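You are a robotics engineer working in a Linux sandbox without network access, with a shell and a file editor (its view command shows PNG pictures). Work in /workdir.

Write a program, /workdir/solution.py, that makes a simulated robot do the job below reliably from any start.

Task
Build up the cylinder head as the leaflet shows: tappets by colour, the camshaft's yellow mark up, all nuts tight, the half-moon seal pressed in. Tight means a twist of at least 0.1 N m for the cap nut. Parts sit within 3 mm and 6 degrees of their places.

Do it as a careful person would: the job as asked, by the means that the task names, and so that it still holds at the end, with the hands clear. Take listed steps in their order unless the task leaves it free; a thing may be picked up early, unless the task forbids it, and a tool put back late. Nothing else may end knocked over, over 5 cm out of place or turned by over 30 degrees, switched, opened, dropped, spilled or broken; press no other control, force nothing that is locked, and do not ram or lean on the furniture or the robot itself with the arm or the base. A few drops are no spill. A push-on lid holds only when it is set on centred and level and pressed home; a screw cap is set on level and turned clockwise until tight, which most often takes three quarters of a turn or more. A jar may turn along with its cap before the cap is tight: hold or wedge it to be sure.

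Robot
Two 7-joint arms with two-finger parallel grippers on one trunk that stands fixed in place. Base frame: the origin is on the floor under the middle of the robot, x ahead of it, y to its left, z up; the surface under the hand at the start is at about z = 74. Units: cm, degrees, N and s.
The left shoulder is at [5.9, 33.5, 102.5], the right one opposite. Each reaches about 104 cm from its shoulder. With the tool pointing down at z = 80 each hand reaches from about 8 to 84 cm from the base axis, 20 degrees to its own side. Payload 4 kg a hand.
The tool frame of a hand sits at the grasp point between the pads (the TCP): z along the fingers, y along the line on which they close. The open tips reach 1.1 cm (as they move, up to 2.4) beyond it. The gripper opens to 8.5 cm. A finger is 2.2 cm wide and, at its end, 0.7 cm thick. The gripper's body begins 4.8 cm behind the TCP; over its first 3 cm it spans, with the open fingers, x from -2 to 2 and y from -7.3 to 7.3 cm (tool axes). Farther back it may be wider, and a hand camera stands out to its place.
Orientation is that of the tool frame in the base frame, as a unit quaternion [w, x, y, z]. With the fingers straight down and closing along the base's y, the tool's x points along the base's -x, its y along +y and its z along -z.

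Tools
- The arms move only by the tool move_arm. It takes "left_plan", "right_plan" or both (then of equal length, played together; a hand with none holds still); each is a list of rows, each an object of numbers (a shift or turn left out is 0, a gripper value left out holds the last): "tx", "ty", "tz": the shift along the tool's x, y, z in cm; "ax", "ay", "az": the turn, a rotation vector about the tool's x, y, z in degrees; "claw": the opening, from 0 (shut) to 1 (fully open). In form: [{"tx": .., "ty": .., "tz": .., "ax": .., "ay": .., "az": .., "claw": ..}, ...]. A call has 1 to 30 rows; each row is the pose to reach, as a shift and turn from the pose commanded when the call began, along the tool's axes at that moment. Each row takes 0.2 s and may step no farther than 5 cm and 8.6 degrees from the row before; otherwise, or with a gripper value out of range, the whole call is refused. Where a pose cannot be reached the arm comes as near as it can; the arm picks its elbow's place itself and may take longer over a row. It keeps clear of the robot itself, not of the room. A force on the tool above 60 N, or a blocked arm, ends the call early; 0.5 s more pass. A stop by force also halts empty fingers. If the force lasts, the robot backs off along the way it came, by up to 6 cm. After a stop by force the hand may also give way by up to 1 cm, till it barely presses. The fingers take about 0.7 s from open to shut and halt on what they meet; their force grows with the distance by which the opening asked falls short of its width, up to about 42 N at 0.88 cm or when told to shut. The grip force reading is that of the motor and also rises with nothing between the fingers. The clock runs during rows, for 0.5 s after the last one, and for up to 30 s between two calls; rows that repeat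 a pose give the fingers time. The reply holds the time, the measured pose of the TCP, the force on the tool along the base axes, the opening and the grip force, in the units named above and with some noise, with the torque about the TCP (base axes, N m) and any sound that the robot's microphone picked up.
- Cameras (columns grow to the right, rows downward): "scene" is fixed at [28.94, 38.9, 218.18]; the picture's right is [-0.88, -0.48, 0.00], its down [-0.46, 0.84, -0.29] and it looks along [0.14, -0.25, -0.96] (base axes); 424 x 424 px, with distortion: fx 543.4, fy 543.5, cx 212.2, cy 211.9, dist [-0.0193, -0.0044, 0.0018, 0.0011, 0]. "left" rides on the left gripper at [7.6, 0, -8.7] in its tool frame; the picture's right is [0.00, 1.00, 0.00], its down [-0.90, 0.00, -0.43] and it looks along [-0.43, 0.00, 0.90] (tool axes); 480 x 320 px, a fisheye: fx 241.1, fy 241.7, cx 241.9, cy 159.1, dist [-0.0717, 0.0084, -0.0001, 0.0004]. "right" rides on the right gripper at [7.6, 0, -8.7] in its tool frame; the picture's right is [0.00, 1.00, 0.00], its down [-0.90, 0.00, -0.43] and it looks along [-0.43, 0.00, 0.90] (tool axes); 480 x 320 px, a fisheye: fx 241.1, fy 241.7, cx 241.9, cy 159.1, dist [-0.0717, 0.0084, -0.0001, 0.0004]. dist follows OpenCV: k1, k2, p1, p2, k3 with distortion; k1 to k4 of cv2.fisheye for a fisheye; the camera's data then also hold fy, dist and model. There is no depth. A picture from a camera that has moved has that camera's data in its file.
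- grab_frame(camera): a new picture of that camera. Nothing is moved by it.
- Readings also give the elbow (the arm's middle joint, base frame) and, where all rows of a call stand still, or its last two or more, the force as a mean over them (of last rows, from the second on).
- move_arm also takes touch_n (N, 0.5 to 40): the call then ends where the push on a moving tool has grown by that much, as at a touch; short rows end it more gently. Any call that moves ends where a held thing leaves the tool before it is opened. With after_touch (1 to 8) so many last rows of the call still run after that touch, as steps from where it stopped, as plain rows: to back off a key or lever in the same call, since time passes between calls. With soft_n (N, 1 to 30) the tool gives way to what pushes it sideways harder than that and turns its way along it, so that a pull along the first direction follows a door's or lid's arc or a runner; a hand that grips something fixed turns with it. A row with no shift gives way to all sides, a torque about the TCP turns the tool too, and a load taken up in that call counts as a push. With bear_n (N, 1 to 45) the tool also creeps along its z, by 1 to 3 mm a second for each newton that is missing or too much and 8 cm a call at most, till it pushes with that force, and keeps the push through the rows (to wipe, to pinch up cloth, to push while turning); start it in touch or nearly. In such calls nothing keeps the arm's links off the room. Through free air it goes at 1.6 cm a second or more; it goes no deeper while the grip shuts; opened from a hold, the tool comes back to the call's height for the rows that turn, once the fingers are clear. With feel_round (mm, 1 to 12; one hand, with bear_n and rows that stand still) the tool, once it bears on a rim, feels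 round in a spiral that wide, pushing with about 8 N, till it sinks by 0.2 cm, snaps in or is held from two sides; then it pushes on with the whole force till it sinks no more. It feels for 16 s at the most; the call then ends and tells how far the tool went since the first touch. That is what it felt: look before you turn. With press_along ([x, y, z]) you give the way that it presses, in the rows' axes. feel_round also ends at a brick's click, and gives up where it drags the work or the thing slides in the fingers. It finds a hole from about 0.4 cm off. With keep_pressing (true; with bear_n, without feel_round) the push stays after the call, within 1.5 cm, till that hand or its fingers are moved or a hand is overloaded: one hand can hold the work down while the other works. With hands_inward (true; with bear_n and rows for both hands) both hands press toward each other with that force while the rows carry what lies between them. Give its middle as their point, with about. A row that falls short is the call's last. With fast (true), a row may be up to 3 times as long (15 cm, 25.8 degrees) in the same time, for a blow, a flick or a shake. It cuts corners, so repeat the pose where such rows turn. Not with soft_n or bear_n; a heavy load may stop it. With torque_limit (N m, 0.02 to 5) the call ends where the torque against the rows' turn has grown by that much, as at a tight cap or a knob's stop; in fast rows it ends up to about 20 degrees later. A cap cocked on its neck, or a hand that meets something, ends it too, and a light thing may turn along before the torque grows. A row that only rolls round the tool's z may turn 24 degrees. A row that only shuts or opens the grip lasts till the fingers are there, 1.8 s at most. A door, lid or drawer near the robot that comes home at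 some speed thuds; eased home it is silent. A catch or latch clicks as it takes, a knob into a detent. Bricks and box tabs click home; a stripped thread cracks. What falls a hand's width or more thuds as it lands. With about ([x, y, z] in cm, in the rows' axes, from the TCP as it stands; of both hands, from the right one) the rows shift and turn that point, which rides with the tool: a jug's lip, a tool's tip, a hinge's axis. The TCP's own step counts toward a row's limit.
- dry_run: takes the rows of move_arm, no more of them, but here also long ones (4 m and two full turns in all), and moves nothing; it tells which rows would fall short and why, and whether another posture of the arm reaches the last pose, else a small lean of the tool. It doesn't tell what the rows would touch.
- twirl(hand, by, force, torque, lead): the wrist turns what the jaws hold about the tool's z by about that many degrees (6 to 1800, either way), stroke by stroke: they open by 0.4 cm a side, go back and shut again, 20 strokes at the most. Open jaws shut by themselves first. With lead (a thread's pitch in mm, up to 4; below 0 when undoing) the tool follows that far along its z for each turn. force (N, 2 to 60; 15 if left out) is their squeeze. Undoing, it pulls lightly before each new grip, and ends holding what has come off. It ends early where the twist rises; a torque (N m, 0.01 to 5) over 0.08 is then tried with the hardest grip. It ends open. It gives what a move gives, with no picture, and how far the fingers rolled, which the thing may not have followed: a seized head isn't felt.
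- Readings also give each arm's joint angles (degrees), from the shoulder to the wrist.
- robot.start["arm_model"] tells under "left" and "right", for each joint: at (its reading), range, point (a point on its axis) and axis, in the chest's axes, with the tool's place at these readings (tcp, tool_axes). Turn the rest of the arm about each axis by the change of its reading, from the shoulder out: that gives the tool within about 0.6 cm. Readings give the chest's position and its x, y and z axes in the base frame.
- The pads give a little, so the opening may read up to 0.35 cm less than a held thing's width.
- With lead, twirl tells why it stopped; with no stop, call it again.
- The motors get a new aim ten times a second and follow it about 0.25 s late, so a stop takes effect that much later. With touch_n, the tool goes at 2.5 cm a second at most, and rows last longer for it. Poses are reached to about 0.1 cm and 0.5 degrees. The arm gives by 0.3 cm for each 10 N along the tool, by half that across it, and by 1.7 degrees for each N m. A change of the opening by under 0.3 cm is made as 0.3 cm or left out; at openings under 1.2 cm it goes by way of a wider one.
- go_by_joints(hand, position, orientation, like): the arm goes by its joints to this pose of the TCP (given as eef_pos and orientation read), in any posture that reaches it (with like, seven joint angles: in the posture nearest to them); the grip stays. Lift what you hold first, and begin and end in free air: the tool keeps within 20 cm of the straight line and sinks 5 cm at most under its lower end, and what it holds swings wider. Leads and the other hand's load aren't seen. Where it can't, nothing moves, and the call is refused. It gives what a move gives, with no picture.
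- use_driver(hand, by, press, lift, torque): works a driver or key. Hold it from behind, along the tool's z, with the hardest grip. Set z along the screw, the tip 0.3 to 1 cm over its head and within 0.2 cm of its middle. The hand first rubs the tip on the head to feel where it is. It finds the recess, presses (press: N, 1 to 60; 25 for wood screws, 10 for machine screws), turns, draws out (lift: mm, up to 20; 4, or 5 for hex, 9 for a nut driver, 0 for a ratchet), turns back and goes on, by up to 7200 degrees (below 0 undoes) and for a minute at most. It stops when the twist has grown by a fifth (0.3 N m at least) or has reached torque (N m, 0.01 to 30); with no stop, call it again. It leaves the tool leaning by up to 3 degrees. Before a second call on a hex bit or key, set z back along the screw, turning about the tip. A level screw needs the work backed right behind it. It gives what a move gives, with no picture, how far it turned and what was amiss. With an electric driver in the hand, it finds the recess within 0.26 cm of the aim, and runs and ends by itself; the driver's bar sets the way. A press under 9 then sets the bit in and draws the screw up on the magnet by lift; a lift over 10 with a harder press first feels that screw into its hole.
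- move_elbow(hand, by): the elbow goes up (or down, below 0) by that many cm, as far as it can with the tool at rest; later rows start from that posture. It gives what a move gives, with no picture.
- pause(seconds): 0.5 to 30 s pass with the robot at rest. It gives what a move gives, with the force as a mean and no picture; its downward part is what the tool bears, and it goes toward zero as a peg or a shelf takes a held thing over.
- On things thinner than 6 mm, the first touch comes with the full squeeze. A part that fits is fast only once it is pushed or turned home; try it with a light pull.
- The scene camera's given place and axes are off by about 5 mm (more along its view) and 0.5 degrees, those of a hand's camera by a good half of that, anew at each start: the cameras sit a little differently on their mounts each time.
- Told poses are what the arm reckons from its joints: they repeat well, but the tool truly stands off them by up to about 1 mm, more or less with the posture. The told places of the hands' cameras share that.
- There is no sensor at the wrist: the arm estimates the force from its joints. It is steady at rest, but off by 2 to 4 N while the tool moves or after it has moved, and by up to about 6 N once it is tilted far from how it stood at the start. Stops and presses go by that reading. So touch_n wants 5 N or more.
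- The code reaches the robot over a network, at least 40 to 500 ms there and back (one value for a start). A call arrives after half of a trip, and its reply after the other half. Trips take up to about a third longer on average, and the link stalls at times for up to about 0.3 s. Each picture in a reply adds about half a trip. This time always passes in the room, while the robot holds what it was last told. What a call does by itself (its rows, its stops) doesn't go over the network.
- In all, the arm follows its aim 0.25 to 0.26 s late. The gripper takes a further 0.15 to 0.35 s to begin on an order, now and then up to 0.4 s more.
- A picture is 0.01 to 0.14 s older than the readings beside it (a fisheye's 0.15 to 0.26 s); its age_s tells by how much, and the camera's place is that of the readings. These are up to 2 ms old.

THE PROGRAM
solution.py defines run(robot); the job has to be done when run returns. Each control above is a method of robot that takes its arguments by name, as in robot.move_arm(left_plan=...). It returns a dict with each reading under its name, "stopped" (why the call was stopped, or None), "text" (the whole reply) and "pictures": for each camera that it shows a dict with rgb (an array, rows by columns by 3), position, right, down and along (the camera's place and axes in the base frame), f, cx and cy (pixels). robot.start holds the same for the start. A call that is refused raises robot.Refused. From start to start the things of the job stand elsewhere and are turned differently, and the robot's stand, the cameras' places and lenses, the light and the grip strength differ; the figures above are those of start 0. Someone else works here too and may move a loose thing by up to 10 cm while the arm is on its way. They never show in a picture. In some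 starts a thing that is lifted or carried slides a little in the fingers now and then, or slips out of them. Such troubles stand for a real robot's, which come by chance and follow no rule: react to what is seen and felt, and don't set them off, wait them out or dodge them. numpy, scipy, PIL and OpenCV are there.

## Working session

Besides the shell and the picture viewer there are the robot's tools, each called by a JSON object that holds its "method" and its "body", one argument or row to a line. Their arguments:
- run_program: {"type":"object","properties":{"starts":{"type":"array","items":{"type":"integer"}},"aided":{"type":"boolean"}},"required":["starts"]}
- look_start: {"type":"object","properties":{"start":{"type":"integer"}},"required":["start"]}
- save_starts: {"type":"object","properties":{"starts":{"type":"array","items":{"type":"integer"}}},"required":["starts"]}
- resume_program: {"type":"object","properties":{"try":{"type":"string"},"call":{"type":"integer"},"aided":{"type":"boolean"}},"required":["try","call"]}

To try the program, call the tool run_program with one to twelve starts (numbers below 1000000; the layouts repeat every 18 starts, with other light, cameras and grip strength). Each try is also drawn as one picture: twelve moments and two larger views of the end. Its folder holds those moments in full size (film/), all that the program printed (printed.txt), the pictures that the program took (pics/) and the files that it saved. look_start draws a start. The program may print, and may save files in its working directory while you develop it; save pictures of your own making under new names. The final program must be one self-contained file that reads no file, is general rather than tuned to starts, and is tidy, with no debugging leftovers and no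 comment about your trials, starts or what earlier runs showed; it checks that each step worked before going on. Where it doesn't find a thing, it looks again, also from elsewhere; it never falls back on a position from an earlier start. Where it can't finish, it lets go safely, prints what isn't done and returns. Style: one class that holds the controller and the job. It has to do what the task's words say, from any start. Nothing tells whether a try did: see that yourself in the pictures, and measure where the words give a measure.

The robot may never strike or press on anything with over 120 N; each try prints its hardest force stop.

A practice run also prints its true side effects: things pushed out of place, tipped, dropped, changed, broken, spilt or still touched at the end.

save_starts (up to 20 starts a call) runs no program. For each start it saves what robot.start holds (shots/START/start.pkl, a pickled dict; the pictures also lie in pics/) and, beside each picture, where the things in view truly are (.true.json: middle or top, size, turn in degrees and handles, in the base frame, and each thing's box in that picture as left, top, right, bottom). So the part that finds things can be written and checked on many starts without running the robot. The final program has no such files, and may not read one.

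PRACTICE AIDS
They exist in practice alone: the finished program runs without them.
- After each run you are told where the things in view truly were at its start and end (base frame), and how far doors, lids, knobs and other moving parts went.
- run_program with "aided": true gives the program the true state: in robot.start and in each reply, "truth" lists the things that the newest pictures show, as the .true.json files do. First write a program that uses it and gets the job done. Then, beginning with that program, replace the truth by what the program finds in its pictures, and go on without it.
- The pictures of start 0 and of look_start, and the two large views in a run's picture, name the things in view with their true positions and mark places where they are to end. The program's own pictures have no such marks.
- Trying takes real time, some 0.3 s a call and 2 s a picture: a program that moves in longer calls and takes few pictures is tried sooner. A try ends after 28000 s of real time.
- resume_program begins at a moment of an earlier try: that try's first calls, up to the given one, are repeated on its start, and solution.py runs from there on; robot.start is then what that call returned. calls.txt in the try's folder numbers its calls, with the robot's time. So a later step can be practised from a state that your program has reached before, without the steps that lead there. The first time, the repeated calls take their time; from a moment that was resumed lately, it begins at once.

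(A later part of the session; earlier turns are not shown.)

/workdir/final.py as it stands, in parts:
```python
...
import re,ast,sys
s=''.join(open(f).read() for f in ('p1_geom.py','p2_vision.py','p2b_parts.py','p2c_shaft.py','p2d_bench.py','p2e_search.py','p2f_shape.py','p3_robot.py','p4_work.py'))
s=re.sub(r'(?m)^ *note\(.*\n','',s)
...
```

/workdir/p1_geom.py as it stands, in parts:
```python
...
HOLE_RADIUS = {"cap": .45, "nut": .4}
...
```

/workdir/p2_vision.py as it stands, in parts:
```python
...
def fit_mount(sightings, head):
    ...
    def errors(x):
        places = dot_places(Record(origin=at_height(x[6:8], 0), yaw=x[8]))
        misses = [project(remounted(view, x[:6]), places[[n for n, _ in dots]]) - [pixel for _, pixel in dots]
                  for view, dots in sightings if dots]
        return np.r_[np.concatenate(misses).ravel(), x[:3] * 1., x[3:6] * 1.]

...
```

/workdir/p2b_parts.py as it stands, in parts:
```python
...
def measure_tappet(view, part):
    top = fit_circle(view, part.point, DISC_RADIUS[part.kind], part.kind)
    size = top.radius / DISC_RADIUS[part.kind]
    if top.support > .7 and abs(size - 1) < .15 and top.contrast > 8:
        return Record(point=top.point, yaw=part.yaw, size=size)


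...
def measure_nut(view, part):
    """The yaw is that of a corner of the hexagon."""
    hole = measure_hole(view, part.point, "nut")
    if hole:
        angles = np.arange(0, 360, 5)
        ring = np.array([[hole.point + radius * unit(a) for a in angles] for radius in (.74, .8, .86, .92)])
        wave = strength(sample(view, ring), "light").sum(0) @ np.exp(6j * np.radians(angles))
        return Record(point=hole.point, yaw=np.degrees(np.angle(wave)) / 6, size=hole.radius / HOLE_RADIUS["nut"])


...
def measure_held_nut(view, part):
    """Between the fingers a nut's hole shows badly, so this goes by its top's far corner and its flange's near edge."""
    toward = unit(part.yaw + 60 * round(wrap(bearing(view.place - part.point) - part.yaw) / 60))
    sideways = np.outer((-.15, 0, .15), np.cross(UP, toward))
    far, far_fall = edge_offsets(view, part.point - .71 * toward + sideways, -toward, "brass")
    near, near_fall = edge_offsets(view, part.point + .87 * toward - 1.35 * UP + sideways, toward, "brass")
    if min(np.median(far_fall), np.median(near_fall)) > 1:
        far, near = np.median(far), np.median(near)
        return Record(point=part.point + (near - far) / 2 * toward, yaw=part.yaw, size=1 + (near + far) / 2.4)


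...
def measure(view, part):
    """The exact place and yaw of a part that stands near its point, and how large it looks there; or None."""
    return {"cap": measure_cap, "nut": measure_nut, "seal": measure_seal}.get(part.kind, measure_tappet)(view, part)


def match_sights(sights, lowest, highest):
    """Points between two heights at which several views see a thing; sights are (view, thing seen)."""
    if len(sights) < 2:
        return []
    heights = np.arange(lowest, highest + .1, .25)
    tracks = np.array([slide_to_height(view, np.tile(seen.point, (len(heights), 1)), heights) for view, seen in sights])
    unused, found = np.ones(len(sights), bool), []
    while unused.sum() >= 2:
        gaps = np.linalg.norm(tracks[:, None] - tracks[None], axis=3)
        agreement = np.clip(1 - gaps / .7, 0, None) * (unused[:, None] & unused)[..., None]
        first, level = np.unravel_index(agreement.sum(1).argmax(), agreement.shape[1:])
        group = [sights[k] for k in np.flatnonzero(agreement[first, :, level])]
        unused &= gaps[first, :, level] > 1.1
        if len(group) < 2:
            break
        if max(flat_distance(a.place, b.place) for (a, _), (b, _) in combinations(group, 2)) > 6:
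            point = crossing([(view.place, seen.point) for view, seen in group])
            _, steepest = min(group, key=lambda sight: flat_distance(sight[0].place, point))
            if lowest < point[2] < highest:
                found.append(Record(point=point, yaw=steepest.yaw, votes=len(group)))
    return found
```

```bash
cd /workdir; mkdir -p old/v7; cp p*.py old/v7/; python3 - <<'E'
import re
s=open('p2b_parts.py').read()
s=s.replace(', size=size)',')').replace(', size=hole.radius / HOLE_RADIUS["nut"])',')').replace(', size=1 + (near + far) / 2.4)',')').replace(', votes=len(group))',')')
s=s.replace('stands near its point, and how large it looks there; or None.','stands near its point, or None.')
open('p2b_parts.py','w').write(s)
s=open('p2_vision.py').read()
s=s.replace('x[:3] * 1., x[3:6] * 1.]','x[:6]]')
open('p2_vision.py','w').write(s)
E
grep -n "size" p*.py | head -20; python3 final.py; cat p3_robot.py
```

```text
p1_geom.py:149:    size = np.linalg.norm(normal)
p1_geom.py:150:    swing = normal / max(size, 1e-9) * np.degrees(np.arctan2(size, -axes[2, 2]))
p2b_parts.py:43:    size = top.radius / DISC_RADIUS[part.kind]
p2b_parts.py:44:    if top.support > .7 and abs(size - 1) < .15 and top.contrast > 8:
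p2b_parts.py:63:        size = flat_distance(a, b) / (2 * STUD_V)
p2b_parts.py:64:        if abs(size - 1) < .1:
p2b_parts.py:110:    size = 1 + sum(ends) / length
p2b_parts.py:111:    if np.median(fall) > 1.5 and np.std(offsets) < .06 and abs(size - 1) < .12:
p2e_search.py:138:    size = np.linalg.norm(frame.edges[:, 0], axis=1).mean()
p2e_search.py:142:            options = [turn(np.degrees(step / size) * way) @ axes for way in turns]
unused: ['__init__']
2143 lines, longest 144


class Mishap(Exception):
    """A try at a step went wrong; it may be made again."""


class Trouble(Exception):
    """A step cannot be done."""


class HeadBuilder:
    """Controls both arms and builds up the cylinder head."""

    def __init__(self, robot):
        self.robot = robot
        self.reading = robot.start
        chest = np.array(robot.start["chest position"], float)
        self.shoulder = {hand: chest + robot.start["arm_model"][hand]["point"][1] for hand in HANDS}
        self.mount = {hand: np.zeros(6) for hand in HANDS}
        self.balance = {hand: colour_balance(robot.start["pictures"][hand]) for hand in HANDS}
        self.parked = set()
        self.head, self.head_for = None, {}
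        self.bench, self.holders, self.leaflet, self.bare_head = None, [], [], []
        self.loose, self.stuck, self.hints, self.held = [], [], [], None
        self.steps, self.snapped, self.shaft_at_first = leaflet_steps(), False, None

    # ------------------------------------------------------------ arms

    def pose(self, hand):
        w, x, y, z = self.reading[hand + "_orientation"]
        return np.array(self.reading[hand + "_eef_pos"], float), Rotation.from_quat([x, y, z, w]).as_matrix()

    def opening(self, hand):
        return self.reading[hand + "_opening"]

    def outward(self, hand, point):
        return bearing(point - self.shoulder[hand])

    def wrist(self, point, axes):
        return point - WRIST_TO_TCP * axes[:, 2]

    def wrist_roll(self, hand, point, axes):
        """The roll that the wrist needs for a pose: 0 with the camera outward, 180 at the joint's limit."""
        return wrap(heading_and_swing(axes)[0] - self.outward(hand, self.wrist(point, axes)))

    def present_roll(self, hand):
        joint = -SIDE[hand] * self.reading[hand + "_joint angles"][6]
        return joint + wrap(self.wrist_roll(hand, *self.pose(hand)) - joint)

    def wrist_bend(self, hand, point, axes):
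        """The angle between forearm and tool that a pose needs with the elbow up."""
        arm = self.wrist(point, axes) - self.shoulder[hand]
        length = np.clip(np.linalg.norm(arm), *ARM_REACH)
        bend = np.arccos((FOREARM ** 2 + length ** 2 - UPPER_ARM ** 2) / (2 * FOREARM * length))
        slope = np.arcsin(arm[2] / length) - bend
        return np.degrees(np.arccos((np.cos(slope) * unit(bearing(arm)) + np.sin(slope) * UP) @ axes[:, 2]))

    def reachable(self, hand, point, axes, spare=0.):
        """Whether the arm can take a pose with its elbow up, clear of the trunk and with every joint within its range."""
        arm = self.wrist(point, axes) - self.shoulder[hand]
        return (ARM_REACH[0] + spare < np.linalg.norm(arm) < ARM_REACH[1] - spare and SIDE[hand] * bearing(arm) > -62
                and self.wrist_bend(hand, point, axes) < 110 and abs(self.wrist_roll(hand, point, axes)) < 165)

    def within_reach(self, hand, point, axes):
        """The point, drawn toward the shoulder if the arm is too short for it."""
        arm = self.wrist(point, axes) - self.shoulder[hand]
        excess = np.hypot(arm[0], arm[1]) - np.sqrt(ARM_REACH[1] ** 2 - arm[2] ** 2)
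        return point - max(excess, 0) * unit(bearing(arm))

    def overhead(self, hand, point, axes):
        """The pose at travelling height over this one, with as much of its slant as the wrist allows there."""
        heading, swing = heading_and_swing(axes)
        for share in np.linspace(1, 0, 11):
            axes = turn(share * swing) @ tool_axes(heading)
            above = self.within_reach(hand, at_height(point, max(TRAVEL_Z, point[2])), axes)
            if self.wrist_bend(hand, above, axes) < 112:
                break
        return above, axes

    def play(self, hand, poses, opening=None, **options):
        """Runs through poses given in the base frame, in as few calls as may be. Tells if something stopped the arm."""
        while poses:
            start, axes = self.pose(hand)
            rows = []
            for point, target in poses[:30]:
                swing = turn_of(axes.T @ target)
                if rows and np.linalg.norm(swing) > 160:
                    break
                row = dict(zip(("tx", "ty", "tz", "ax", "ay", "az"), np.r_[axes.T @ (point - start), swing].tolist()))
                if opening is not None:
                    row["claw"] = min(opening / FULL_OPENING, 1.)
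                rows.append(row)
            self.reading = self.robot.move_arm(**{hand + "_plan": rows}, **options)
            self.snapped |= "snap" in str(self.reading.get("heard"))
            self.notice_loss()
            if "left the tool" in str(self.reading["stopped"]):
                poses = poses[len(rows) - 1:]
            elif self.reading["stopped"]:
                return True
            else:
                poses = poses[len(rows):]
            if poses:
                poses = line(self.pose(hand), poses[0], 4.5)[:-1] + poses
        return False

    def notice_loss(self):
        """Notices from the fingers' opening that the held part has slipped out."""
        hold = self.held
        if hold and (self.opening(hold.hand) < hold.opening - .4 or "left the" in str(self.reading["stopped"])):
            self.lose(self.held_part())
            self.held = None
            raise Mishap(f"the {hold.part.kind} has slipped out of the fingers")

    def move(self, hand, point, axes=None, step=3., opening=None):
        start = self.pose(hand)
        if self.play(hand, line(start, (point, start[1] if axes is None else axes), step), opening):
            raise Mishap(f"a move of the {hand} arm was stopped: {self.reading['stopped']}")

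    def feel(self, hand, point, axes=None, step=.25, force=7.):
        """Moves till the tool touches something. Tells if it did."""
        start = self.pose(hand)
        return self.play(hand, line(start, (point, start[1] if axes is None else axes), step), touch_n=force)

    def way_back(self, axes):
        """The way in which a hand leaves a place: along its fingers, or straight up with the camshaft."""
        return UP if self.held and self.held.part.kind == "camshaft" else -axes[:, 2]

    def draw_back(self, hand, distance, step=2.):
        point, axes = self.pose(hand)
        self.move(hand, point + distance * self.way_back(axes), step=step)

    def set_jaws(self, hand, opening):
        self.play(hand, [self.pose(hand)], opening)

    def route(self, hand, point, axes, step, turn_step):
        """Up, across clear of the leaflet with the wrist turning the way that its joint allows, and down."""
        start, end = self.pose(hand), (point, axes)
        above_start, above_end = self.overhead(hand, *start), self.overhead(hand, *end)
        swept = wrap(self.outward(hand, point) - self.outward(hand, start[0]))
        wanted = self.wrist_roll(hand, *end) - self.present_roll(hand) + swept
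        spin = wanted + wrap(heading_and_swing(axes)[0] - heading_and_swing(start[1])[0] - wanted)
        for bow in (0, 5, 10, 15, 20):
            across = line(above_start, above_end, step / (1 + bow / 10), turn_step, spin)
            bows = bow * np.sin(np.linspace(0, np.pi, len(across) + 1))[1:]
            across = [(self.within_reach(hand, p - b * unit(0), a), a) for (p, a), b in zip(across, bows)]
            gaps = clearance(carried(gripper_points(FULL_OPENING), [above_start] + across), self.leaflet)
            if len(across) < 4 or gaps.min() >= min(3, gaps[0] - .5, gaps[-1] - .5):
                break
        up = line(start, above_start, 4.) + [above_start] if above_start[0][2] > start[0][2] + .3 else []
        down = [above_end] + line(above_end, end, 4.) if above_end[0][2] > point[2] + .3 else []
        return up + across + down

    def go(self, hand, point, axes, opening=None):
        brisk = self.held is None
        poses = self.route(hand, point, axes, *((8., 16.) if brisk else (3.5, 7.)))
        if self.play(hand, poses, opening, fast=brisk):
            raise Mishap(f"the {hand} arm was stopped on its way: {self.reading['stopped']}")

    def travel(self, hand, point, axes, opening=None, tolerance=1.5):
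        """Takes a hand to a pose over the bench, with the other one out of its way."""
        self.park(HANDS[hand == "left"])
        if self.held is None and self.twisted(hand):
            self.park(hand)
        self.parked.discard(hand)
        self.go(hand, point, axes, opening)
        if abs(self.reading[hand + "_joint angles"][2]) > 45:
            self.reading = self.robot.move_elbow(hand=hand, by=20)
        if np.linalg.norm(self.pose(hand)[0] - point) > tolerance:
            raise Mishap(f"the {hand} arm fell short")

    def twisted(self, hand):
        """Whether the arm has drifted far from its plain posture with the elbow up."""
        joints = self.reading[hand + "_joint angles"]
        return abs(joints[0] + SIDE[hand] * self.outward(hand, self.wrist(*self.pose(hand)))) > 85 or abs(joints[4]) > 120

    def park(self, hand):
        if hand in self.parked and not self.twisted(hand):
            return
        point, axes = np.array([38., 62 * SIDE[hand], 103.]), tool_axes(-20 * SIDE[hand])
        self.go(hand, point, axes)
        if self.twisted(hand):
            x, y, z, w = Rotation.from_matrix(axes).as_quat()
            self.reading = self.robot.go_by_joints(hand=hand, position=point.tolist(), orientation=[w, x, y, z],
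                                                   like=[-42, 17, 0, 91, 0, 72, 62])
        self.parked.add(hand)

    # ------------------------------------------------------------ looking

    def look(self, hand):
        self.reading = self.robot.pause(seconds=.6)
        self.notice_loss()
        picture = self.robot.grab_frame(camera=hand)["pictures"][hand]
        return make_view(picture, self.mount[hand], self.balance[hand])

    def viewpoint(self, hand, target, distance, heading, tilt):
        """A pose that aims the camera at a target, as near to this tilt and distance as the arm takes with ease."""
        best, least = None, np.inf
        obstacles = [b for b in self.solids() if b.point[2] > FLOOR_Z] if self.bench else []
        lowest = TABLE_Z + HOVER if self.bench else TRAVEL_Z - 2
        for slant, further, pull in product(range(-10, 56, 5), (0, 5, 10), (0, 5, 10, 20, -5, -10, -20)):
            cost = abs(slant - tilt) + 2 * further + 4 * abs(pull)
            axes = tool_axes(heading, slant)
            sight = axes @ turn([0, -CAMERA_TILT, 0]) @ UP
            point = target - (distance + further) * sight - axes @ CAMERA_IN_TOOL - pull * unit(self.outward(hand, target))
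            arm = self.wrist(point, axes) - self.shoulder[hand]
            if cost < least and point[2] > lowest and np.hypot(arm[0], arm[1]) > 27 + .4 * arm[2] and self.reachable(hand, point, axes, 1.):
                if clearance(carried(gripper_points(FULL_OPENING), [(point, axes)]), obstacles)[0] > 3:
                    best, least = (point, axes), cost
        return best

    def look_at(self, hand, target, distance, heading=None, tilt=CAMERA_TILT):
        """A view of a target, in a list that is empty if the arm can't get one."""
        pose = self.viewpoint(hand, target, distance, self.outward(hand, target) if heading is None else heading, tilt)
        if pose is None:
            return []
        self.travel(hand, *pose, FULL_OPENING, np.inf)
        return [self.look(hand)]

    def look_round(self, target, distance):
        """Slanting views of a place from all sides."""
        views = []
        for hand in sorted(HANDS, key=lambda hand: -SIDE[hand] * target[1]):
            for roll, tilt in ((135, -10), (70, -10), (0, -10), (0, 55), (-70, -10), (-135, -10)) if len(views) < 4 else ():
                views += self.look_at(hand, target, distance, self.outward(hand, target) + roll, tilt)
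        return views

    def locate_head(self):
        views = [make_view(self.robot.start["pictures"][hand], balance=self.balance[hand]) for hand in HANDS]
        for hand, x, y in (("right", 55, -5), ("left", 55, 10), ("right", 45, -15), ("left", 65, 0), ("left", 45, 15), (None, 0, 0)):
            self.head = find_head(views)
            if self.head:
                return
            views += self.look_at(hand, np.array([x, y, TABLE_Z]), 44) if hand else []
        raise Trouble("the head was not found")

    def overview(self, hand):
        """Views from high up of the hand's half of the bench."""
        side, views = SIDE[hand], []
        for u, v in ((6, -15), (4, 11), (23, 10), (42, 17), (45, -6), (42, -19), (25, -12)):
            target = on_head(self.head, u * side, v, TABLE_Z)
            views += self.look_at(hand, target, 42, self.outward(hand, target) + 15 * side)
        return views

    def calibrate(self, hand, views):
        """Learns how the hand's camera sits, and where this arm finds the head, from views of the dots."""
        side = SIDE[hand]
        stations = ((2, 25, 130, 0), (1, 25, 60, 0), (0, 27, 0, 25), (2, 25, -50, 0), (3, 25, -125, 0),
                    (0, 30, 90, 15), (0, 30, -90, 15), (5, 32, 20, 10), (-4, 28, 30, 20))
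        sightings = [(view, see_dots(view, self.head)) for view in views]
        for count, (u, distance, roll, tilt) in enumerate(stations, 1):
            target = on_head(self.head, u * side, DOT_V, FLOOR_Z)
            for view in self.look_at(hand, target, distance, self.outward(hand, target) + roll * side, tilt):
                sightings.append((view, see_dots(view, self.head)))
            if count >= 5 and sum(len(dots) >= 2 for _, dots in sightings[len(views):]) >= 5:
                mount, head, error = fit_mount(sightings, self.head)
                if error < .6:
                    self.mount[hand], self.head_for[hand], self.head = mount, head, head
                    return [remounted(view, mount) for view, _ in sightings]
        raise Trouble(f"the {hand} camera could not be calibrated")

    def survey(self):
        """Finds the head, what stands around it and the loose parts."""
        self.locate_head()
        views = [view for hand in ("right", "left") for view in self.calibrate(hand, self.overview(hand))]
        self.bench = map_bench(views)
        self.holders, self.leaflet = wooden_holders(self.bench), leaflet(self.bench, self.head)
< truncated lines 279-385 >
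...n [hint for hint in self.hints if hint.kind == kind and not hint.followed]:
            if len(self.listed(kind)) < wanted:
                self.comb(kind, [hint.point] + [self.head.origin] * (kind == "cap"), PLAIN)
                hint.followed = True

    def search(self, kind):
        """Follows the hints to missing parts. With none in sight then, it looks over the bench from above and at last from close by."""
        self.follow_hints(kind)
        if not self.listed(kind):
            self.list_parts(self.overview("right") + self.overview("left"), [kind])
            self.follow_hints(kind)
        if not self.listed(kind):
            grid = [on_head(self.head, u, v, 0) for u in range(-50, 51, 20) for v in (-16, 3, 22)]
            self.comb(kind, sorted(grid, key=lambda place: flat_distance(place, self.last_place(kind))), FAINT)

    def comb(self, kind, places, least):
        """Examines one place after another till a part shows plainly, and lists the best find."""
        best = Record(score=least)
        for place in places:
            part = self.examine(kind, place, 14)
            if part and flat_distance(part.point, place) > 5:
                part = self.examine(kind, part.point, 4)
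            best = part if part and part.score > best.score else best
            if best.score > PLAIN:
                break
        if best.score > least:
            for knocked_away in [part for part in self.loose if flat_distance(part.point, best.point) < 1.5 and part.kind in SIZE]:
                self.lose(knocked_away)
            best.failed = next((hint.failed for hint in self.hints if hint.kind == kind and flat_distance(hint.point, best.point) < 1), [])
            self.loose.append(best)

    def search_shaft(self):
        """Looks for the camshaft from above, and then from all sides where it was last."""
        if not self.listed("camshaft"):
            self.list_shaft(self.overview("right") + self.overview("left"))
        if not self.listed("camshaft"):
            self.list_shaft(self.look_round(at_height(self.last_place("camshaft"), REST_Z), 33))

    def shaft_in_saddles(self, hand, seat):
        """How far the camshaft is rolled and shifted in its saddles, taken as half a turn if its mark doesn't show; None if it isn't there."""
        shaft, views = self.part_at(seat, hand), []
        for turned in (0, 40, -40):
            target = shaft.point + 11 * unit(shaft.yaw)
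            views += self.look_at(hand, target, 24, self.outward(hand, target) + turned)
            mark = fit_mark(views, shaft) if views else None
            note("mark", mark, views and fit_shaft(views, shaft, .3).score)
            if mark:
                return mark if abs(mark.roll) < 30 else Record(roll=mark.roll if mark.score > .1 else 180 * np.sign(mark.roll), shift=0.)
        return Record(roll=180., shift=0.) if views and fit_shaft(views, shaft, .3).score > .12 else None

    def look_round_head(self):
        return self.look_round(on_head(self.head, 0, 0, FLOOR_Z + 1), 23)

    def examine(self, kind, place, radius):
        """Looks for a part around a place. A cap is as grey as the head, so there it is told by what has changed since earlier views."""
        over_head = clearance(at_height(place, 0)[None], head_boxes(self.head)[:1]) < 0
        if kind == "cap" and over_head:
            views = [changed(view, novelty=novelty(view, earlier)) for view, earlier in product(self.look_round_head(), self.bare_head)
                     if np.linalg.norm(view.place - earlier.place) < 1.5]
        else:
            views = self.look_round(at_height(place, (FLOOR_Z if over_head else TABLE_Z) + 1), 22)
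        return self.make_out(views, kind, place, radius)

    def find_again(self, view, part):
        """Brings a standing part's place up to date from a view from above."""
        sights = [seen for seen in spot(view, plan_view(view, part.point, 6, 10), part.kind) if flat_distance(seen.point, part.point) < 1.5]
        below_top = .6 * UP * (part.kind == "nut")
        for seen in sights:
            exact = measure(view, changed(part, point=slide_to_height(view, seen.point, (part.point - below_top)[2]) + below_top, yaw=seen.yaw))
            if exact:
                part.point, part.yaw = exact.point, exact.yaw
                return
        self.lose(part)
        raise Mishap(f"the {part.kind} is no longer where it was seen")

    def examine_shaft(self, shaft):
        """Measures the loose camshaft's pose and, if its mark shows, as much of its roll as one grip can make up for."""
        hand, heading, along = nearer_hand(shaft.point), self.head.yaw + wrap(shaft.yaw + 90 - self.head.yaw, 180), shaft_axes(shaft)[0]
        aslant = self.look_at(hand, shaft.point - 3 * along, 27, heading, 0)
        views = self.look_at(hand, shaft.point + 11 * along, 26, heading) + self.look_at(hand, shaft.point - 2 * along, 27, heading)
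        fit = views and climb_shaft([edge_map(view, "camshaft", .5) for view in views + aslant], shaft.point, along, (.3, .15, .07, .03))
        note("NOTE close", fit)
        if not fit or fit.score < .23:
            self.lose(shaft)
            raise Mishap("the camshaft is no longer where it was seen")
        if abs(fit.point[2] - REST_Z) < .35 and abs(fit.pitch) < 1.5:
            fit = changed(fit, point=at_height(fit.point, REST_Z), pitch=0.)
        fit = fit_shaft(views, fit, .6)
        mark = fit_mark(views, fit)
        shaft.point, shaft.yaw, shaft.pitch = fit.point, fit.yaw, fit.pitch
        shaft.roll = float(np.clip(mark.roll, -12, 12)) if mark else 0.
        if mark and abs(mark.roll) < 30 and abs(mark.shift) < .3:
            shaft.point = shaft.point + mark.shift / 2 * along

    # ------------------------------------------------------------ planning

    def holders_around(self, part):
        """The wooden holders, as far as the gripper must keep off them when it takes this part."""
        raised = part.kind == "camshaft" or middle_of(part)[2] - extent(part)[2] / 2 > TABLE_Z + .5
        holders = [b for b in self.holders if clearance(at_height(part.point, TABLE_Z)[None], [b]) > (.5 if raised else -1.3)]
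        if part.kind == "seal" and stands_upright(part) and len(holders) < len(self.holders):
            holders.append(box(part.point - .1 * UP, part.yaw, 5.5, .4))
        return holders

    def best_grasp(self, hands, part, ways, obstacles, least_room):
        """The best of these grips that one of the hands can reach and see into with this much room to spare, or None."""
        near = [b for b in obstacles if clearance(part.point[None], [b]) < 28 and b.point[2] > part.point[2] - 4]
        tall = [b for b in near if b.point[2] > part.point[2] + 2]
        ends = [part.point + side * (STUD_V if part.kind == "cap" else 0) * unit(part.yaw) for side in (-1, 1)]
        hopefuls, best = [], None
        for hand, (grip, point, axes, room) in product(hands, roomy_grips(part, ways, near, least_room)):
            roll = abs(self.wrist_roll(hand, point, axes))
            cost = grip.cost + roll / 600 + .3 * (roll > 145) - .1 * SIDE[hand] * np.sign(point[1])
            cost += sum(max(1 - angle_between(axes, tried) / 45, 0) for tried in part.failed)
            hopefuls.append(Record(hand=hand, part=part, grip=grip, room=room, cost=cost))
        for grasp in sorted(hopefuls, key=lambda grasp: grasp.cost - grasp.room):
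            if best and grasp.room - grasp.cost <= best.score:
                break
            point, axes = grip_pose(part, grasp.grip)
            needed = max(least_room, best.score + grasp.cost if best else least_room)
            for back in (0, 1.5, 3, 5, 8, HOVER):
                if grasp.room > needed:
                    placed = carried(gripper_points(grasp.grip.gap), [grip_pose(part, grasp.grip, back)])[0]
                    grasp.room = min(grasp.room, float(clearance(placed, near))) if placed[:, 2].min() > TABLE_Z + .05 else -1
            if grasp.room > needed and all(self.reachable(grasp.hand, point - back * axes[:, 2], axes, .5) for back in (0, HOVER)):
                camera = point + axes @ (CAMERA_IN_TOOL - 2 * UP)
                blind = clearance(np.vstack([np.linspace(end, camera, 12)[2:] for end in ends]), tall) < .7
                grasp.score = grasp.room - grasp.cost - .2 * blind
                if (part.examined or not blind) and (best is None or grasp.score > best.score):
                    best = grasp
        return best

    def fitting_hands(self, seat):
        return [hand for hand in HANDS if self.reachable(hand, on_head(self.head, seat.u, seat.v, 93.), tool_axes(0), .8)]

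    def better_places(self, part, obstacles):
        """The shifts open to a part: first those to where it can be gripped best, then those that bring it most into the open."""
        def openness(shift):
            return np.mean([clearance((middle_of(part) + shift + z * UP + arc(1.5, 8))[:, None], obstacles) for z in (1.3, 2.8)])

        ways, rim, found = cramped_grips(part, .8), outline(part), []
        directions = [self.head.yaw + angle for angle in range(0, 360, 45)] + ([part.yaw, part.yaw + 180] if rolls(part) else [])
        for shift in (distance * unit(direction) for distance, direction in product(np.arange(.5, 3.4, .4), directions)):
            if clearance(np.vstack([rim + shift / 2, rim + 1.1 * shift]), obstacles) > min(clearance(rim, obstacles) - .05, 0):
                onward = self.best_grasp(HANDS, changed(part, point=part.point + shift, failed=[]), ways, obstacles, .05)
                found.append((10 + onward.score if onward else openness(shift) - openness(0), shift))
        return [shift for worth, shift in sorted(found, key=lambda item: -item[0]) if worth > -.05]

    def best_shove(self, part, obstacles):
        """A way to push, roll or drag a part with the finger tips to a better place, or None. After failures, other places come first."""
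        shifts = np.roll(self.better_places(part, obstacles), -3 * (len(part.failed) // 2), axis=0)
        for most_cost, shift, ways in product((.55, 1.), shifts, (pushing_grips, dragging_grips)):
            stroke = shift * (2 if ways is dragging_grips and rolls(part) else 1)
            swept = [changed(b, point=b.point - share * stroke) for b in obstacles for share in np.linspace(0, 1, 4)]
            shove = self.best_grasp(HANDS, part, [grip for grip in ways(part, shift) if grip.cost < most_cost], swept, .12)
            if shove:
                return changed(shove, stroke=stroke + .3 * unit(bearing(shift)), from_above=ways is dragging_grips)

    def shaft_grasp(self, seat, shaft):
        """The best grasp with which to fit the camshaft or, if it has strayed, to put it back where it lay at first."""
        strayed = self.shaft_at_first and flat_distance(shaft.point, self.shaft_at_first.point) > 1
        ways, solids = [grip for grip in grips(shaft) if grip.fitting or strayed], self.solids(but=[shaft])
        for obstacles, least_room in ((solids + self.holders_around(shaft), .3), (solids, 0.)):
            grasp = self.best_grasp(self.fitting_hands(seat), changed(shaft, examined=True), ways, obstacles, least_room)
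            if grasp:
                return changed(grasp, part=shaft, manner="direct" if grasp.grip.fitting else "indirect")
        self.lose(shaft)
        raise Mishap("no grip was found for the camshaft")

    def grasp_in_manner(self, manner, seat, part):
        hands, failures = self.fitting_hands(seat) if manner == "direct" else HANDS, len(part.failed)
        solids = self.solids(but=[part])
        obstacles = solids + self.holders_around(part)
        if manner == "direct" and stands_upright(part) and failures < 2:
            return self.best_grasp(hands, part, [grip for grip in grips(part) if grip.fitting], obstacles, .3)
        if manner == "indirect" and failures < 3:
            return self.best_grasp(hands, part, grips(part), obstacles, .3)
        if not part.examined:
            return None
        if manner == "shove" and failures % 4 < 3:
            return self.best_shove(part, obstacles)
        if manner == "cramped":
            return self.best_grasp(hands, part, grips(part) + cramped_grips(part, 1.6), obstacles, .15 + .1 * min(failures, 3))
        if manner == "by feel" and failures % 2 == 0:
            return self.best_grasp(hands, part, grips(part) + cramped_grips(part, 1.3), solids, 0.)
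        if manner == "anyhow":
            return self.best_grasp(hands, part, grips(part) + cramped_grips(part, 3.), solids, -.3)

    def choose_grasp(self, seat, parts):
        """The best grasp that leads straight to the seat, or else the best with which to bring a part to a better place."""
        for manner in ("direct", "indirect", "cramped", "by feel", "shove", "anyhow"):
            options = list(filter(None, (self.grasp_in_manner(manner, seat, part) for part in parts)))
            if options:
                return changed(max(options, key=lambda option: option.score), manner=manner)
        if parts[0].examined:
            self.forget(parts[0])
            self.stuck.append(parts[0])
            raise Trouble(f"the {seat.name} can't be gripped where it lies")
        self.lose(parts[0])
        raise Mishap(f"no grip was found for the {seat.name}")

    def choose_spot(self, hold, takers, avoid=()):
        """A pose in which to set the held part down on bare mat, from which one of the takers can go on with it; or None."""
        bench, kind, roll = self.bench, hold.part.kind, hold.grip.release
        bare = cv2.distanceTransform(bench.mat.astype(np.uint8), cv2.DIST_L2, 5) / bench.scale
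        spots = bench.points[::4, ::4][bare[::4, ::4] > 3]
        spots = spots[head_coordinates(self.head, spots)[1] > -20]
        obstacles = self.solids() + self.holders
        room = clearance(spots[:, None], obstacles + [box(point, 0, 2, 2) for point in avoid])
        worth = np.minimum(room, 4 + SIZE[kind][0] / 2) - np.linalg.norm(spots - self.pose(hold.hand)[0], axis=1) / 40
        heading = heading_and_swing(turn([roll, 0, 0]) @ hold.grip.axes)[0]
        onward = [grip for grip in grips(new_part(kind, None, 0., roll)) if grip.fitting or not grip.square]
        for place in spots[np.argsort(-worth)]:
            near = [hand for hand in takers if self.reachable(hand, at_height(place, 88), tool_axes(self.outward(hand, place)), 1.5)]
            for wrist in (0, 45, -45, 90, -90, 135, -135) if near else ():
                part = resting(kind, place, self.outward(hold.hand, place) + wrist - heading, roll)
                settled = part if is_fallen(part) else resting(kind, place, part.yaw)
                arriving = self.best_grasp([hold.hand], changed(part, point=part.point + UP), [hold.grip], obstacles, 1.)
                if arriving and self.best_grasp(near, settled, onward, obstacles, 1.):
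                    return part
```

```bash
cd /workdir; cat p4_work.py
```

```text
    # ------------------------------------------------------------ picking up and setting down

    def hover_over(self, grasp):
        point, axes = grip_pose(grasp.part, grasp.grip, HOVER)
        here, present = self.pose(grasp.hand)
        try:
            if np.linalg.norm(point - here) > 1 or angle_between(axes, present) > 8 or self.opening(grasp.hand) < 8:
                self.travel(grasp.hand, point, axes, FULL_OPENING)
        except Mishap:
            grasp.part.failed.append(axes)
            raise

    def approach(self, seat):
        """Brings a hand over a part for this seat, looks at the part and settles on a grasp."""
        parts = self.listed(seat.kind)
        if seat.kind == "camshaft":
            self.examine_shaft(parts[0])
            grasp = self.shaft_grasp(seat, parts[0])
        else:
            grasp = self.choose_grasp(seat, [part for part in parts if part.examined] or parts)
            if not grasp.part.examined:
                self.hover_over(grasp)
                self.find_again(self.look(grasp.hand), grasp.part)
                grasp = self.choose_grasp(seat, [grasp.part])
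        self.hover_over(grasp)
        return grasp

    def refine(self, view, part):
        """Takes an upright part's exact place from a view from just above it. Tells if it is there."""
        if part.kind == "camshaft":
            seen = fit_shaft([view], part, .6)
            seen = changed(seen, yaw=part.yaw) if seen.score > .15 else None
        else:
            seen = measure(view, part) if stands_upright(part) else None
        if seen is None or flat_distance(seen.point, part.point) > (.4 if part.examined else .8):
            return False
        part.point = seen.point
        if part.kind not in TAPPETS:
            part.yaw += wrap(seen.yaw - part.yaw, 60 if part.kind == "nut" else 180)
        return True

    def close_on(self, hand, part, grip):
        """Lowers the fingers round a part and shuts them. On the camshaft they are moved along till they miss the cams."""
        heavy = part.kind == "camshaft"
        self.move(hand, *grip_pose(part, grip, 4.5 if heavy else 2.8), step=2., opening=grip.gap)
        if not self.refine(self.look(hand), part) and not part.examined:
            raise Mishap(f"the {part.kind} is not under the fingers")
        for shift in (0, -.2, .4, -.6) if heavy else (0,):
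            part.point = part.point + shift * unit(part.yaw)
            self.move(hand, *grip_pose(part, grip, 3.5 if heavy else 1.8))
            point, axes = grip_pose(part, grip)
            if self.feel(hand, point, axes, .4, 8.) and np.linalg.norm(self.pose(hand)[0] - point) > .25:
                note("NOTE met", self.pose(hand)[0] - point)
                break
            self.set_jaws(hand, grip.width - .5 if part.kind == "seal" else 0.)
            view = self.look(hand)
            if grip.least < self.opening(hand) < grip.width + .15:
                return view
            note("NOTE opening", self.opening(hand), grip.width)
            self.set_jaws(hand, grip.gap + .5 * heavy)
        part.failed.append(axes)
        raise Mishap(f"the {part.kind} was not gripped squarely")

    def pick(self, grasp):
        hand, part, grip = grasp.hand, grasp.part, grasp.grip
        try:
            view = self.close_on(hand, part, grip)
        except Mishap:
            self.lose(part)
            raise
        point, axes = self.pose(hand)
        offset = axes.T @ (part.point - point)
        offset[1] = -grip.axes[:, 1] @ grip.point
        self.forget(part)
        if part.kind == "camshaft" and not self.shaft_at_first:
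            self.shaft_at_first = part
        self.held = Record(hand=hand, part=part, grip=grip, offset=offset, opening=self.opening(hand))
        seen = self.see_held(view) if grasp.manner == "direct" else None
        if seen and flat_distance(seen.point, part.point) < .4:
            self.held.offset = axes.T @ (seen.point - point)

    def shove(self, grasp):
        """Moves a part out of a corner with the finger tips, behind it or on its top."""
        hand, (point, axes) = grasp.hand, grip_pose(grasp.part, grasp.grip)
        grasp.part.failed.append(axes)
        self.lose(grasp.part)
        self.set_jaws(hand, grasp.grip.gap)
        self.move(hand, *grip_pose(grasp.part, grasp.grip, 4.), 2.)
        touched = self.feel(hand, point - 1.1 * grasp.from_above * UP, axes, .3, 6.)
        start = self.pose(hand)
        note("NOTE shove", touched, start[0] - point)
        if touched == grasp.from_above and start[0][2] < point[2] + .3:
            if grasp.from_above:
                self.play(hand, [start] * 3 + line(start, (start[0] + grasp.stroke, axes), .2), bear_n=5)
            else:
                self.feel(hand, point + grasp.stroke, axes, .2)
                self.move(hand, self.pose(hand)[0] - .3 * unit(bearing(grasp.stroke)))
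            note("NOTE shoved", self.pose(hand)[0] - start[0], grasp.stroke)
        self.draw_back(hand, HOVER)

    def held_part(self):
        """The held part as it should stand now."""
        point, axes = self.pose(self.held.hand)
        return changed(self.held.part, point=point + axes @ self.held.offset, yaw=bearing(axes @ self.held.grip.axes[0]))

    def see_held(self, view):
        part = self.held_part()
        if part.kind == "camshaft":
            return part
        seen = measure_held_nut(view, part) if part.kind == "nut" else measure(view, part)
        if seen and part.kind == "seal":
            closing = self.pose(self.held.hand)[1][:, 1]
            return changed(seen, point=seen.point - (seen.point - part.point) @ closing * closing)
        return seen

    def check_hold(self, view):
        """Makes sure that the part still sits in the hand as it was gripped."""
        hold = self.held
        seen = self.see_held(view)
        point, axes = self.pose(hold.hand)
        slide = axes.T @ (seen.point - point) - hold.offset if seen else None
        note("hold" if seen and np.linalg.norm(slide) < .15 else "HOLD", slide, self.opening(hold.hand) - hold.opening)
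        if seen and np.linalg.norm(slide) > .22:
            raise Mishap(f"the {hold.part.kind} has slid in the fingers")
        if seen:
            hold.offset = hold.offset + .7 * slide

    def let_go(self, margin=.7, distance=3.):
        hold, self.held = self.held, None
        self.set_jaws(hold.hand, min(hold.grip.width + margin, FULL_OPENING))
        self.draw_back(hold.hand, distance)

    def lower_to(self, part):
        """Takes the held part to this pose, till it touches. Tells if it got there."""
        hold = self.held
        point, axes = grip_pose(part, hold.grip)
        self.travel(hold.hand, point + HOVER * self.way_back(axes), axes)
        self.move(hold.hand, point + 5 * self.way_back(axes), axes, 2.)
        self.feel(hold.hand, point + .6 * UP, axes, .5) or self.feel(hold.hand, point - .6 * UP, axes, .2, 6.)
        return self.pose(hold.hand)[0][2] < point[2] + 1.

    def set_down(self, takers):
        """Stands the held part on a free spot of the bench, or else where it lay. The camshaft goes back to where it lay at first."""
        hold, taken = self.held, []
        if hold.part.kind == "camshaft":
            part = changed(self.shaft_at_first, roll=hold.grip.release, failed=[])
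            self.lower_to(part)
        else:
            for _ in range(3):
                part = self.choose_spot(hold, takers, taken) or hold.part
                if self.lower_to(part):
                    break
                taken.append(part.point)
                self.draw_back(hold.hand, 5.)
            if part is not hold.part:
                stands = changed(self.held_part(), roll=part.roll, pitch=0.)
                part = resting(part.kind, at_height(middle_of(stands), TABLE_Z), stands.yaw, part.roll if is_fallen(part) else 0.)
        if stands_upright(hold.part) and hold.grip.square:
            self.loose.append(part)
        else:
            self.lose(part)
        self.let_go(JAW_MARGIN + .6, HOVER)

    def sits_in(self, part, seat):
        return stands_upright(part) and flat_distance(part.point, self.part_at(seat).point) < .4 and part.point[2] < seat.rest + .3

    def accept_fallen_in(self):
        """Counts a tappet or cap as fitted where it has been seen to have dropped right into a seat for it."""
        for part, seat in product(self.loose, self.seats(done=False)):
            if part.kind == seat.kind in TAPPETS + ("cap",) and self.sits_in(part, seat):
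                note("NOTE fell in", seat)
                self.forget(part)
                seat.done = True

    def bring(self, seat):
        """Ends with a part in this seat, held unless it fell in. It may have to be righted or passed to the other hand first."""
        for _ in range(7):
            if seat.kind == "camshaft":
                self.search_shaft()
            else:
                self.search(seat.kind)
            self.accept_fallen_in()
            if seat.done:
                return
            if not self.listed(seat.kind):
                raise Trouble("the part was not found")
            grasp = self.approach(seat)
            if grasp.manner == "shove":
                self.shove(grasp)
                continue
            self.pick(grasp)
            if grasp.manner == "direct" and seat.kind != "camshaft" and self.sits_in(grasp.part, seat):
                return
            self.draw_back(grasp.hand, HOVER, 1.5)
            if grasp.manner == "direct":
                return self.insert(seat)
            self.set_down(self.fitting_hands(seat))
        raise Mishap(f"the {seat.name} could not be brought")

    # ------------------------------------------------------------ fitting

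    def seat_place(self, hand, seat, view=None):
        """Where this arm finds a seat, corrected by the nearest dots in a view."""
        head = self.head_for[hand]
        place = on_head(head, seat.u, seat.v, seat.z)
        dots, total, weights = dot_places(head), np.zeros(3), .05
        for number, pixel in see_dots(view, head) if view else ():
            miss = slide_to_height(view, view.place + rays(view, pixel), FLOOR_Z) - dots[number]
            if np.linalg.norm(miss) < .4:
                weight = 1 / (1 + (flat_distance(dots[number], place) / 6) ** 2)
                total, weights = total + weight * miss, weights + weight
        note("dots", total / weights, weights)
        return place + total / weights

    def fitting_axes(self, seat):
        """The tool's axes that bring the held part into line with its seat."""
        hold, yaw = self.held, self.head_for[self.held.hand].yaw
        outward = self.outward(hold.hand, on_head(self.head, seat.u, seat.v, 0))
        if seat.kind == "nut":
            return tool_axes(outward)
        heading = yaw + 90 if seat.kind in TAPPETS else yaw + (90 if seat.kind == "camshaft" else 0) + bearing(hold.grip.axes[:, 0])
        return tool_axes(outward + wrap(heading - outward, 360 if seat.kind == "camshaft" else 180))

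    def insert(self, seat):
        """Lowers the held part into or onto its seat till it touches there. Where it catches, it is tried a little to either side."""
        hold = self.held
        hand, axes, heavy = hold.hand, self.fitting_axes(seat), seat.kind == "camshaft"
        over_studs = STUD_Z + 1.2 + (FLANGE_RADIUS if heavy else SIZE[seat.kind][2])

        def tool_at(z):
            return at_height(place, z) - axes @ hold.offset

        def aim():
            view = self.look(hand)
            self.check_hold(view)
            return self.seat_place(hand, seat, view)

        def is_down():
            return self.held_part().point[2] < seat.rest + (.85 if heavy else .25)

        place, self.snapped = self.seat_place(hand, seat), False
        self.travel(hand, tool_at(over_studs), axes)
        place = aim()
        self.move(hand, tool_at(over_studs - .4), axes)
        for shift in np.outer((0, .13, -.13, .26, -.26), axes[:, 0]):
            if not self.feel(hand, tool_at(seat.entry + .4) + shift, axes, .5):
                place = aim()
                self.move(hand, tool_at(seat.entry + .25) + shift, axes)
                self.feel(hand, tool_at(seat.rest - .35) + shift, axes, .2)
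                if not is_down() and seat.kind != "seal":
                    self.play(hand, [self.pose(hand)] * 2, bear_n=8, feel_round=3)
                    note("blocked, felt round")
                note("in", self.held_part().point - at_height(place, seat.rest), self.reading[hand + "_force"])
                if is_down():
                    return self.move(hand, tool_at(max(seat.rest, self.held_part().point[2] - .2)), axes) if heavy else None
            note("blocked", self.held_part().point - place, self.reading[hand + "_force"])
            self.draw_back(hand, 1.)
        self.lose(self.part_at(seat))
        raise Mishap(f"the {seat.name} did not go into its place")

    def tighten(self, hand, seat):
        """Runs the held nut down its stud till the twist has risen to each of the marks. A nut that binds at once is eased back."""
        lowest = self.pose(hand)[0][2] - (self.held_part().point[2] - seat.z)
        self.held, stops, eased = None, 0, False
        if TWIRL < 500:
            self.reading = self.robot.twirl(hand=hand, by=TWIRL, force=25, torque=.15, lead=1.25); return
        for _ in range(9):
            to_go = self.pose(hand)[0][2] - lowest
            self.reading = self.robot.twirl(hand=hand, by=180 if stops else 900, force=25, torque=NUT_TORQUES[stops],
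                                            lead=NUT_PITCH if to_go > 0 else .1)
            note("twirl", self.reading["stopped"], self.pose(hand)[0][2] - lowest, self.reading["fingers rolled"], self.opening(hand))
            stops = stops + 1 if "torque asked" in str(self.reading["stopped"]) else 0
            if stops and not eased and self.pose(hand)[0][2] > lowest + .45:
                self.reading = self.robot.twirl(hand=hand, by=-120, force=25)
                stops, eased = 0, True
            if stops == len(NUT_TORQUES):
                return
        self.lose(self.part_at(seat))
        raise Mishap(f"{seat.name} did not become tight")

    def press_seal(self, hand, seat):
        """Levels the seal gently with a finger on each end. Only once it lies low is it pressed hard, till it snaps home."""
        axes, place = self.pose(hand)[1], self.seat_place(hand, seat)

        def press(opening, force, shifts=(0,) * 8):
            home = place + tip_reach(opening) * UP
            self.set_jaws(hand, opening)
            self.feel(hand, home - .2 * UP, axes, .25, 6.)
            touch = self.pose(hand)[0] - home
            self.play(hand, [(self.pose(hand)[0] + shift * axes[:, 0], axes) for shift in shifts], bear_n=force)
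            height = self.pose(hand)[0][2] - home[2]
            note("seal", force, touch, height, self.reading[hand + "_force"], self.reading.get("heard"))
            self.draw_back(hand, 2.5)
            return height

        if any(press(2.4, force, shifts) < .25 for force, shifts in ((8, (0,) * 5), (10, 2 * WIGGLE), (15, 3 * WIGGLE))):
            for force in (25, 35, 44, 45):
                if press(1.3, force) < .12 and (self.snapped or force == 45):
                    return
        self.lose(self.part_at(seat))
        raise Mishap("the seal did not go home")

    def turn_shaft(self, hand, seat, error):
        """Turns the camshaft in its saddles by its flange, as far as the arm allows, with that end raised so that the cams pass."""
        shaft = changed(self.part_at(seat, hand), examined=True)
        heading = 180 * (wrap(shaft.yaw - self.outward(hand, shaft.point)) > 90)

        def grip(lean, shift=0.):
            return shaft_grip(SHAFT_MARK + .75 + shift, FLANGE_RADIUS, heading, lean)

        def pose(lean, shift, lift, back=0.):
            return grip_pose(changed(shaft, point=shaft.point + lift * UP), grip(lean, shift), back)

        leans = [lean for lean in range(-45, 46, 5) if self.best_grasp([hand], shaft, [grip(lean)], self.solids(), .45)]
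        if not leans:
            raise Mishap("the camshaft's flange can't be reached")
        first, last = np.clip(np.mean(leans) + error.roll * np.array([.5, -.5]), min(leans), max(leans))
        self.travel(hand, *pose(first, error.shift, .25, HOVER), 2 * FLANGE_RADIUS + 2)
        self.move(hand, *pose(first, error.shift, .25, 4.5), step=2.)
        if not self.feel(hand, *pose(first, error.shift, .25), .4, 8.):
            self.set_jaws(hand, 0.)
        if abs(self.opening(hand) - 2 * FLANGE_RADIUS) > .4:
            raise Mishap("the fingers did not get round the camshaft's flange")
        arc = [pose(lean, shift, .7) for lean, shift in np.linspace((first, error.shift), (last, 0), 3 + int(abs(last - first) / 5))]
        self.play(hand, arc + [pose(last, 0., .25)])
        note("NOTE turned", leans[0], leans[-1], first, last, self.opening(hand), self.reading[hand + "_force"], self.reading["stopped"])
        self.set_jaws(hand, 2 * FLANGE_RADIUS + 2)
        self.draw_back(hand, 5.)

    def true_up_shaft(self, hand, seat):
        """Looks at the camshaft and turns it till it lies in its saddles with the mark up."""
        for _ in range(8):
            error = self.shaft_in_saddles(hand, seat)
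            if error is None:
                break
            if abs(error.roll) <= 3 and abs(error.shift) < .25:
                return
            hand = nearer_hand(on_head(self.head, seat.u + SHAFT_MARK, 0, 0))
            self.turn_shaft(hand, seat, error)
        self.lose(self.part_at(seat))
        raise Mishap("the camshaft does not lie as it should")

    def leave_seated(self, seat):
        """Lets go of a tappet or cap and makes sure that it stays in its seat: by eye, or by touch if that leaves a doubt."""
        hold, pose = self.held, self.pose(self.held.hand)
        hand, part = hold.hand, changed(self.part_at(seat), point=self.seat_place(hold.hand, seat))
        self.let_go()
        plainness = how_plain(self.look(hand), part)
        note("seated" if plainness > FAINT else "NOTE seated", seat.kind, plainness)
        if plainness < FAINT:
            self.feel(hand, *pose)
            self.held = hold
            self.set_jaws(hand, 0.)
            self.let_go()

    def fit(self, seat):
        if seat.kind == "cap" and not self.bare_head:
            self.bare_head = self.look_round_head()
        self.bring(seat)
        if seat.done:
            return
        hand = self.held.hand
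        if seat.kind == "nut":
            self.tighten(hand, seat)
            self.draw_back(hand, 3.)
        elif seat.kind == "camshaft":
            self.let_go()
            self.true_up_shaft(hand, seat)
        elif seat.kind == "seal":
            self.let_go()
            self.press_seal(hand, seat)
        else:
            self.leave_seated(seat)
        seat.done = True

    # ------------------------------------------------------------ the job

    def recover(self):
        """Brings the hands into a safe state after a mishap: clear of the work and empty."""
        for hand in set(HANDS) - self.parked:
            if self.held is None:
                self.set_jaws(hand, min(self.opening(hand) + .5, FULL_OPENING))
            if self.pose(hand)[0][2] < 88:
                self.draw_back(hand, HOVER)
        if self.held:
            self.set_down(HANDS)

    def persist(self, action, tries):
        """Does something, and after a mishap anew. Returns why it failed in the end, or None."""
        for attempt in range(tries):
            try:
                if attempt:
                    self.recover()
                return action()
            except (Mishap, self.robot.Refused) as mishap:
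                note("MISHAP", mishap)
                reason = str(mishap)
            except Trouble as trouble:
                note("MISHAP TROUBLE", trouble)
                return str(trouble)
        return reason

    def work_on(self, seat):
        """Tries to fill a seat, with a fresh look at the parts that could not be gripped before."""
        while self.stuck:
            self.lose(changed(self.stuck.pop(), failed=[]))
        seat.trouble = None
        seat.trouble = self.persist(lambda: self.fit(seat), 12)
        if seat.trouble:
            self.persist(self.recover, 2)

    def assemble(self):
        """Takes the leaflet's steps in order, each in two rounds if need be, and none before the one ahead of it is complete."""
        for step in self.steps:
            for seat in 2 * sorted(step, key=lambda seat: len(self.fitting_hands(seat))):
                if not seat.done:
                    self.work_on(seat)
            if GATE and not all(seat.done for seat in step):
                return

    def build(self):
        try:
            trouble = self.persist(self.survey, 2)
            if trouble:
                print(f"The job could not be begun: {trouble}.")
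            else:
                self.assemble()
        finally:
            if self.seats(done=False):
                self.persist(self.recover, 2)
            for hand in HANDS:
                self.persist(lambda: self.park(hand), 2)
            for seat in self.seats(done=False):
                print(f"Not done: {seat.name} ({seat.trouble or 'not begun'}).")
```

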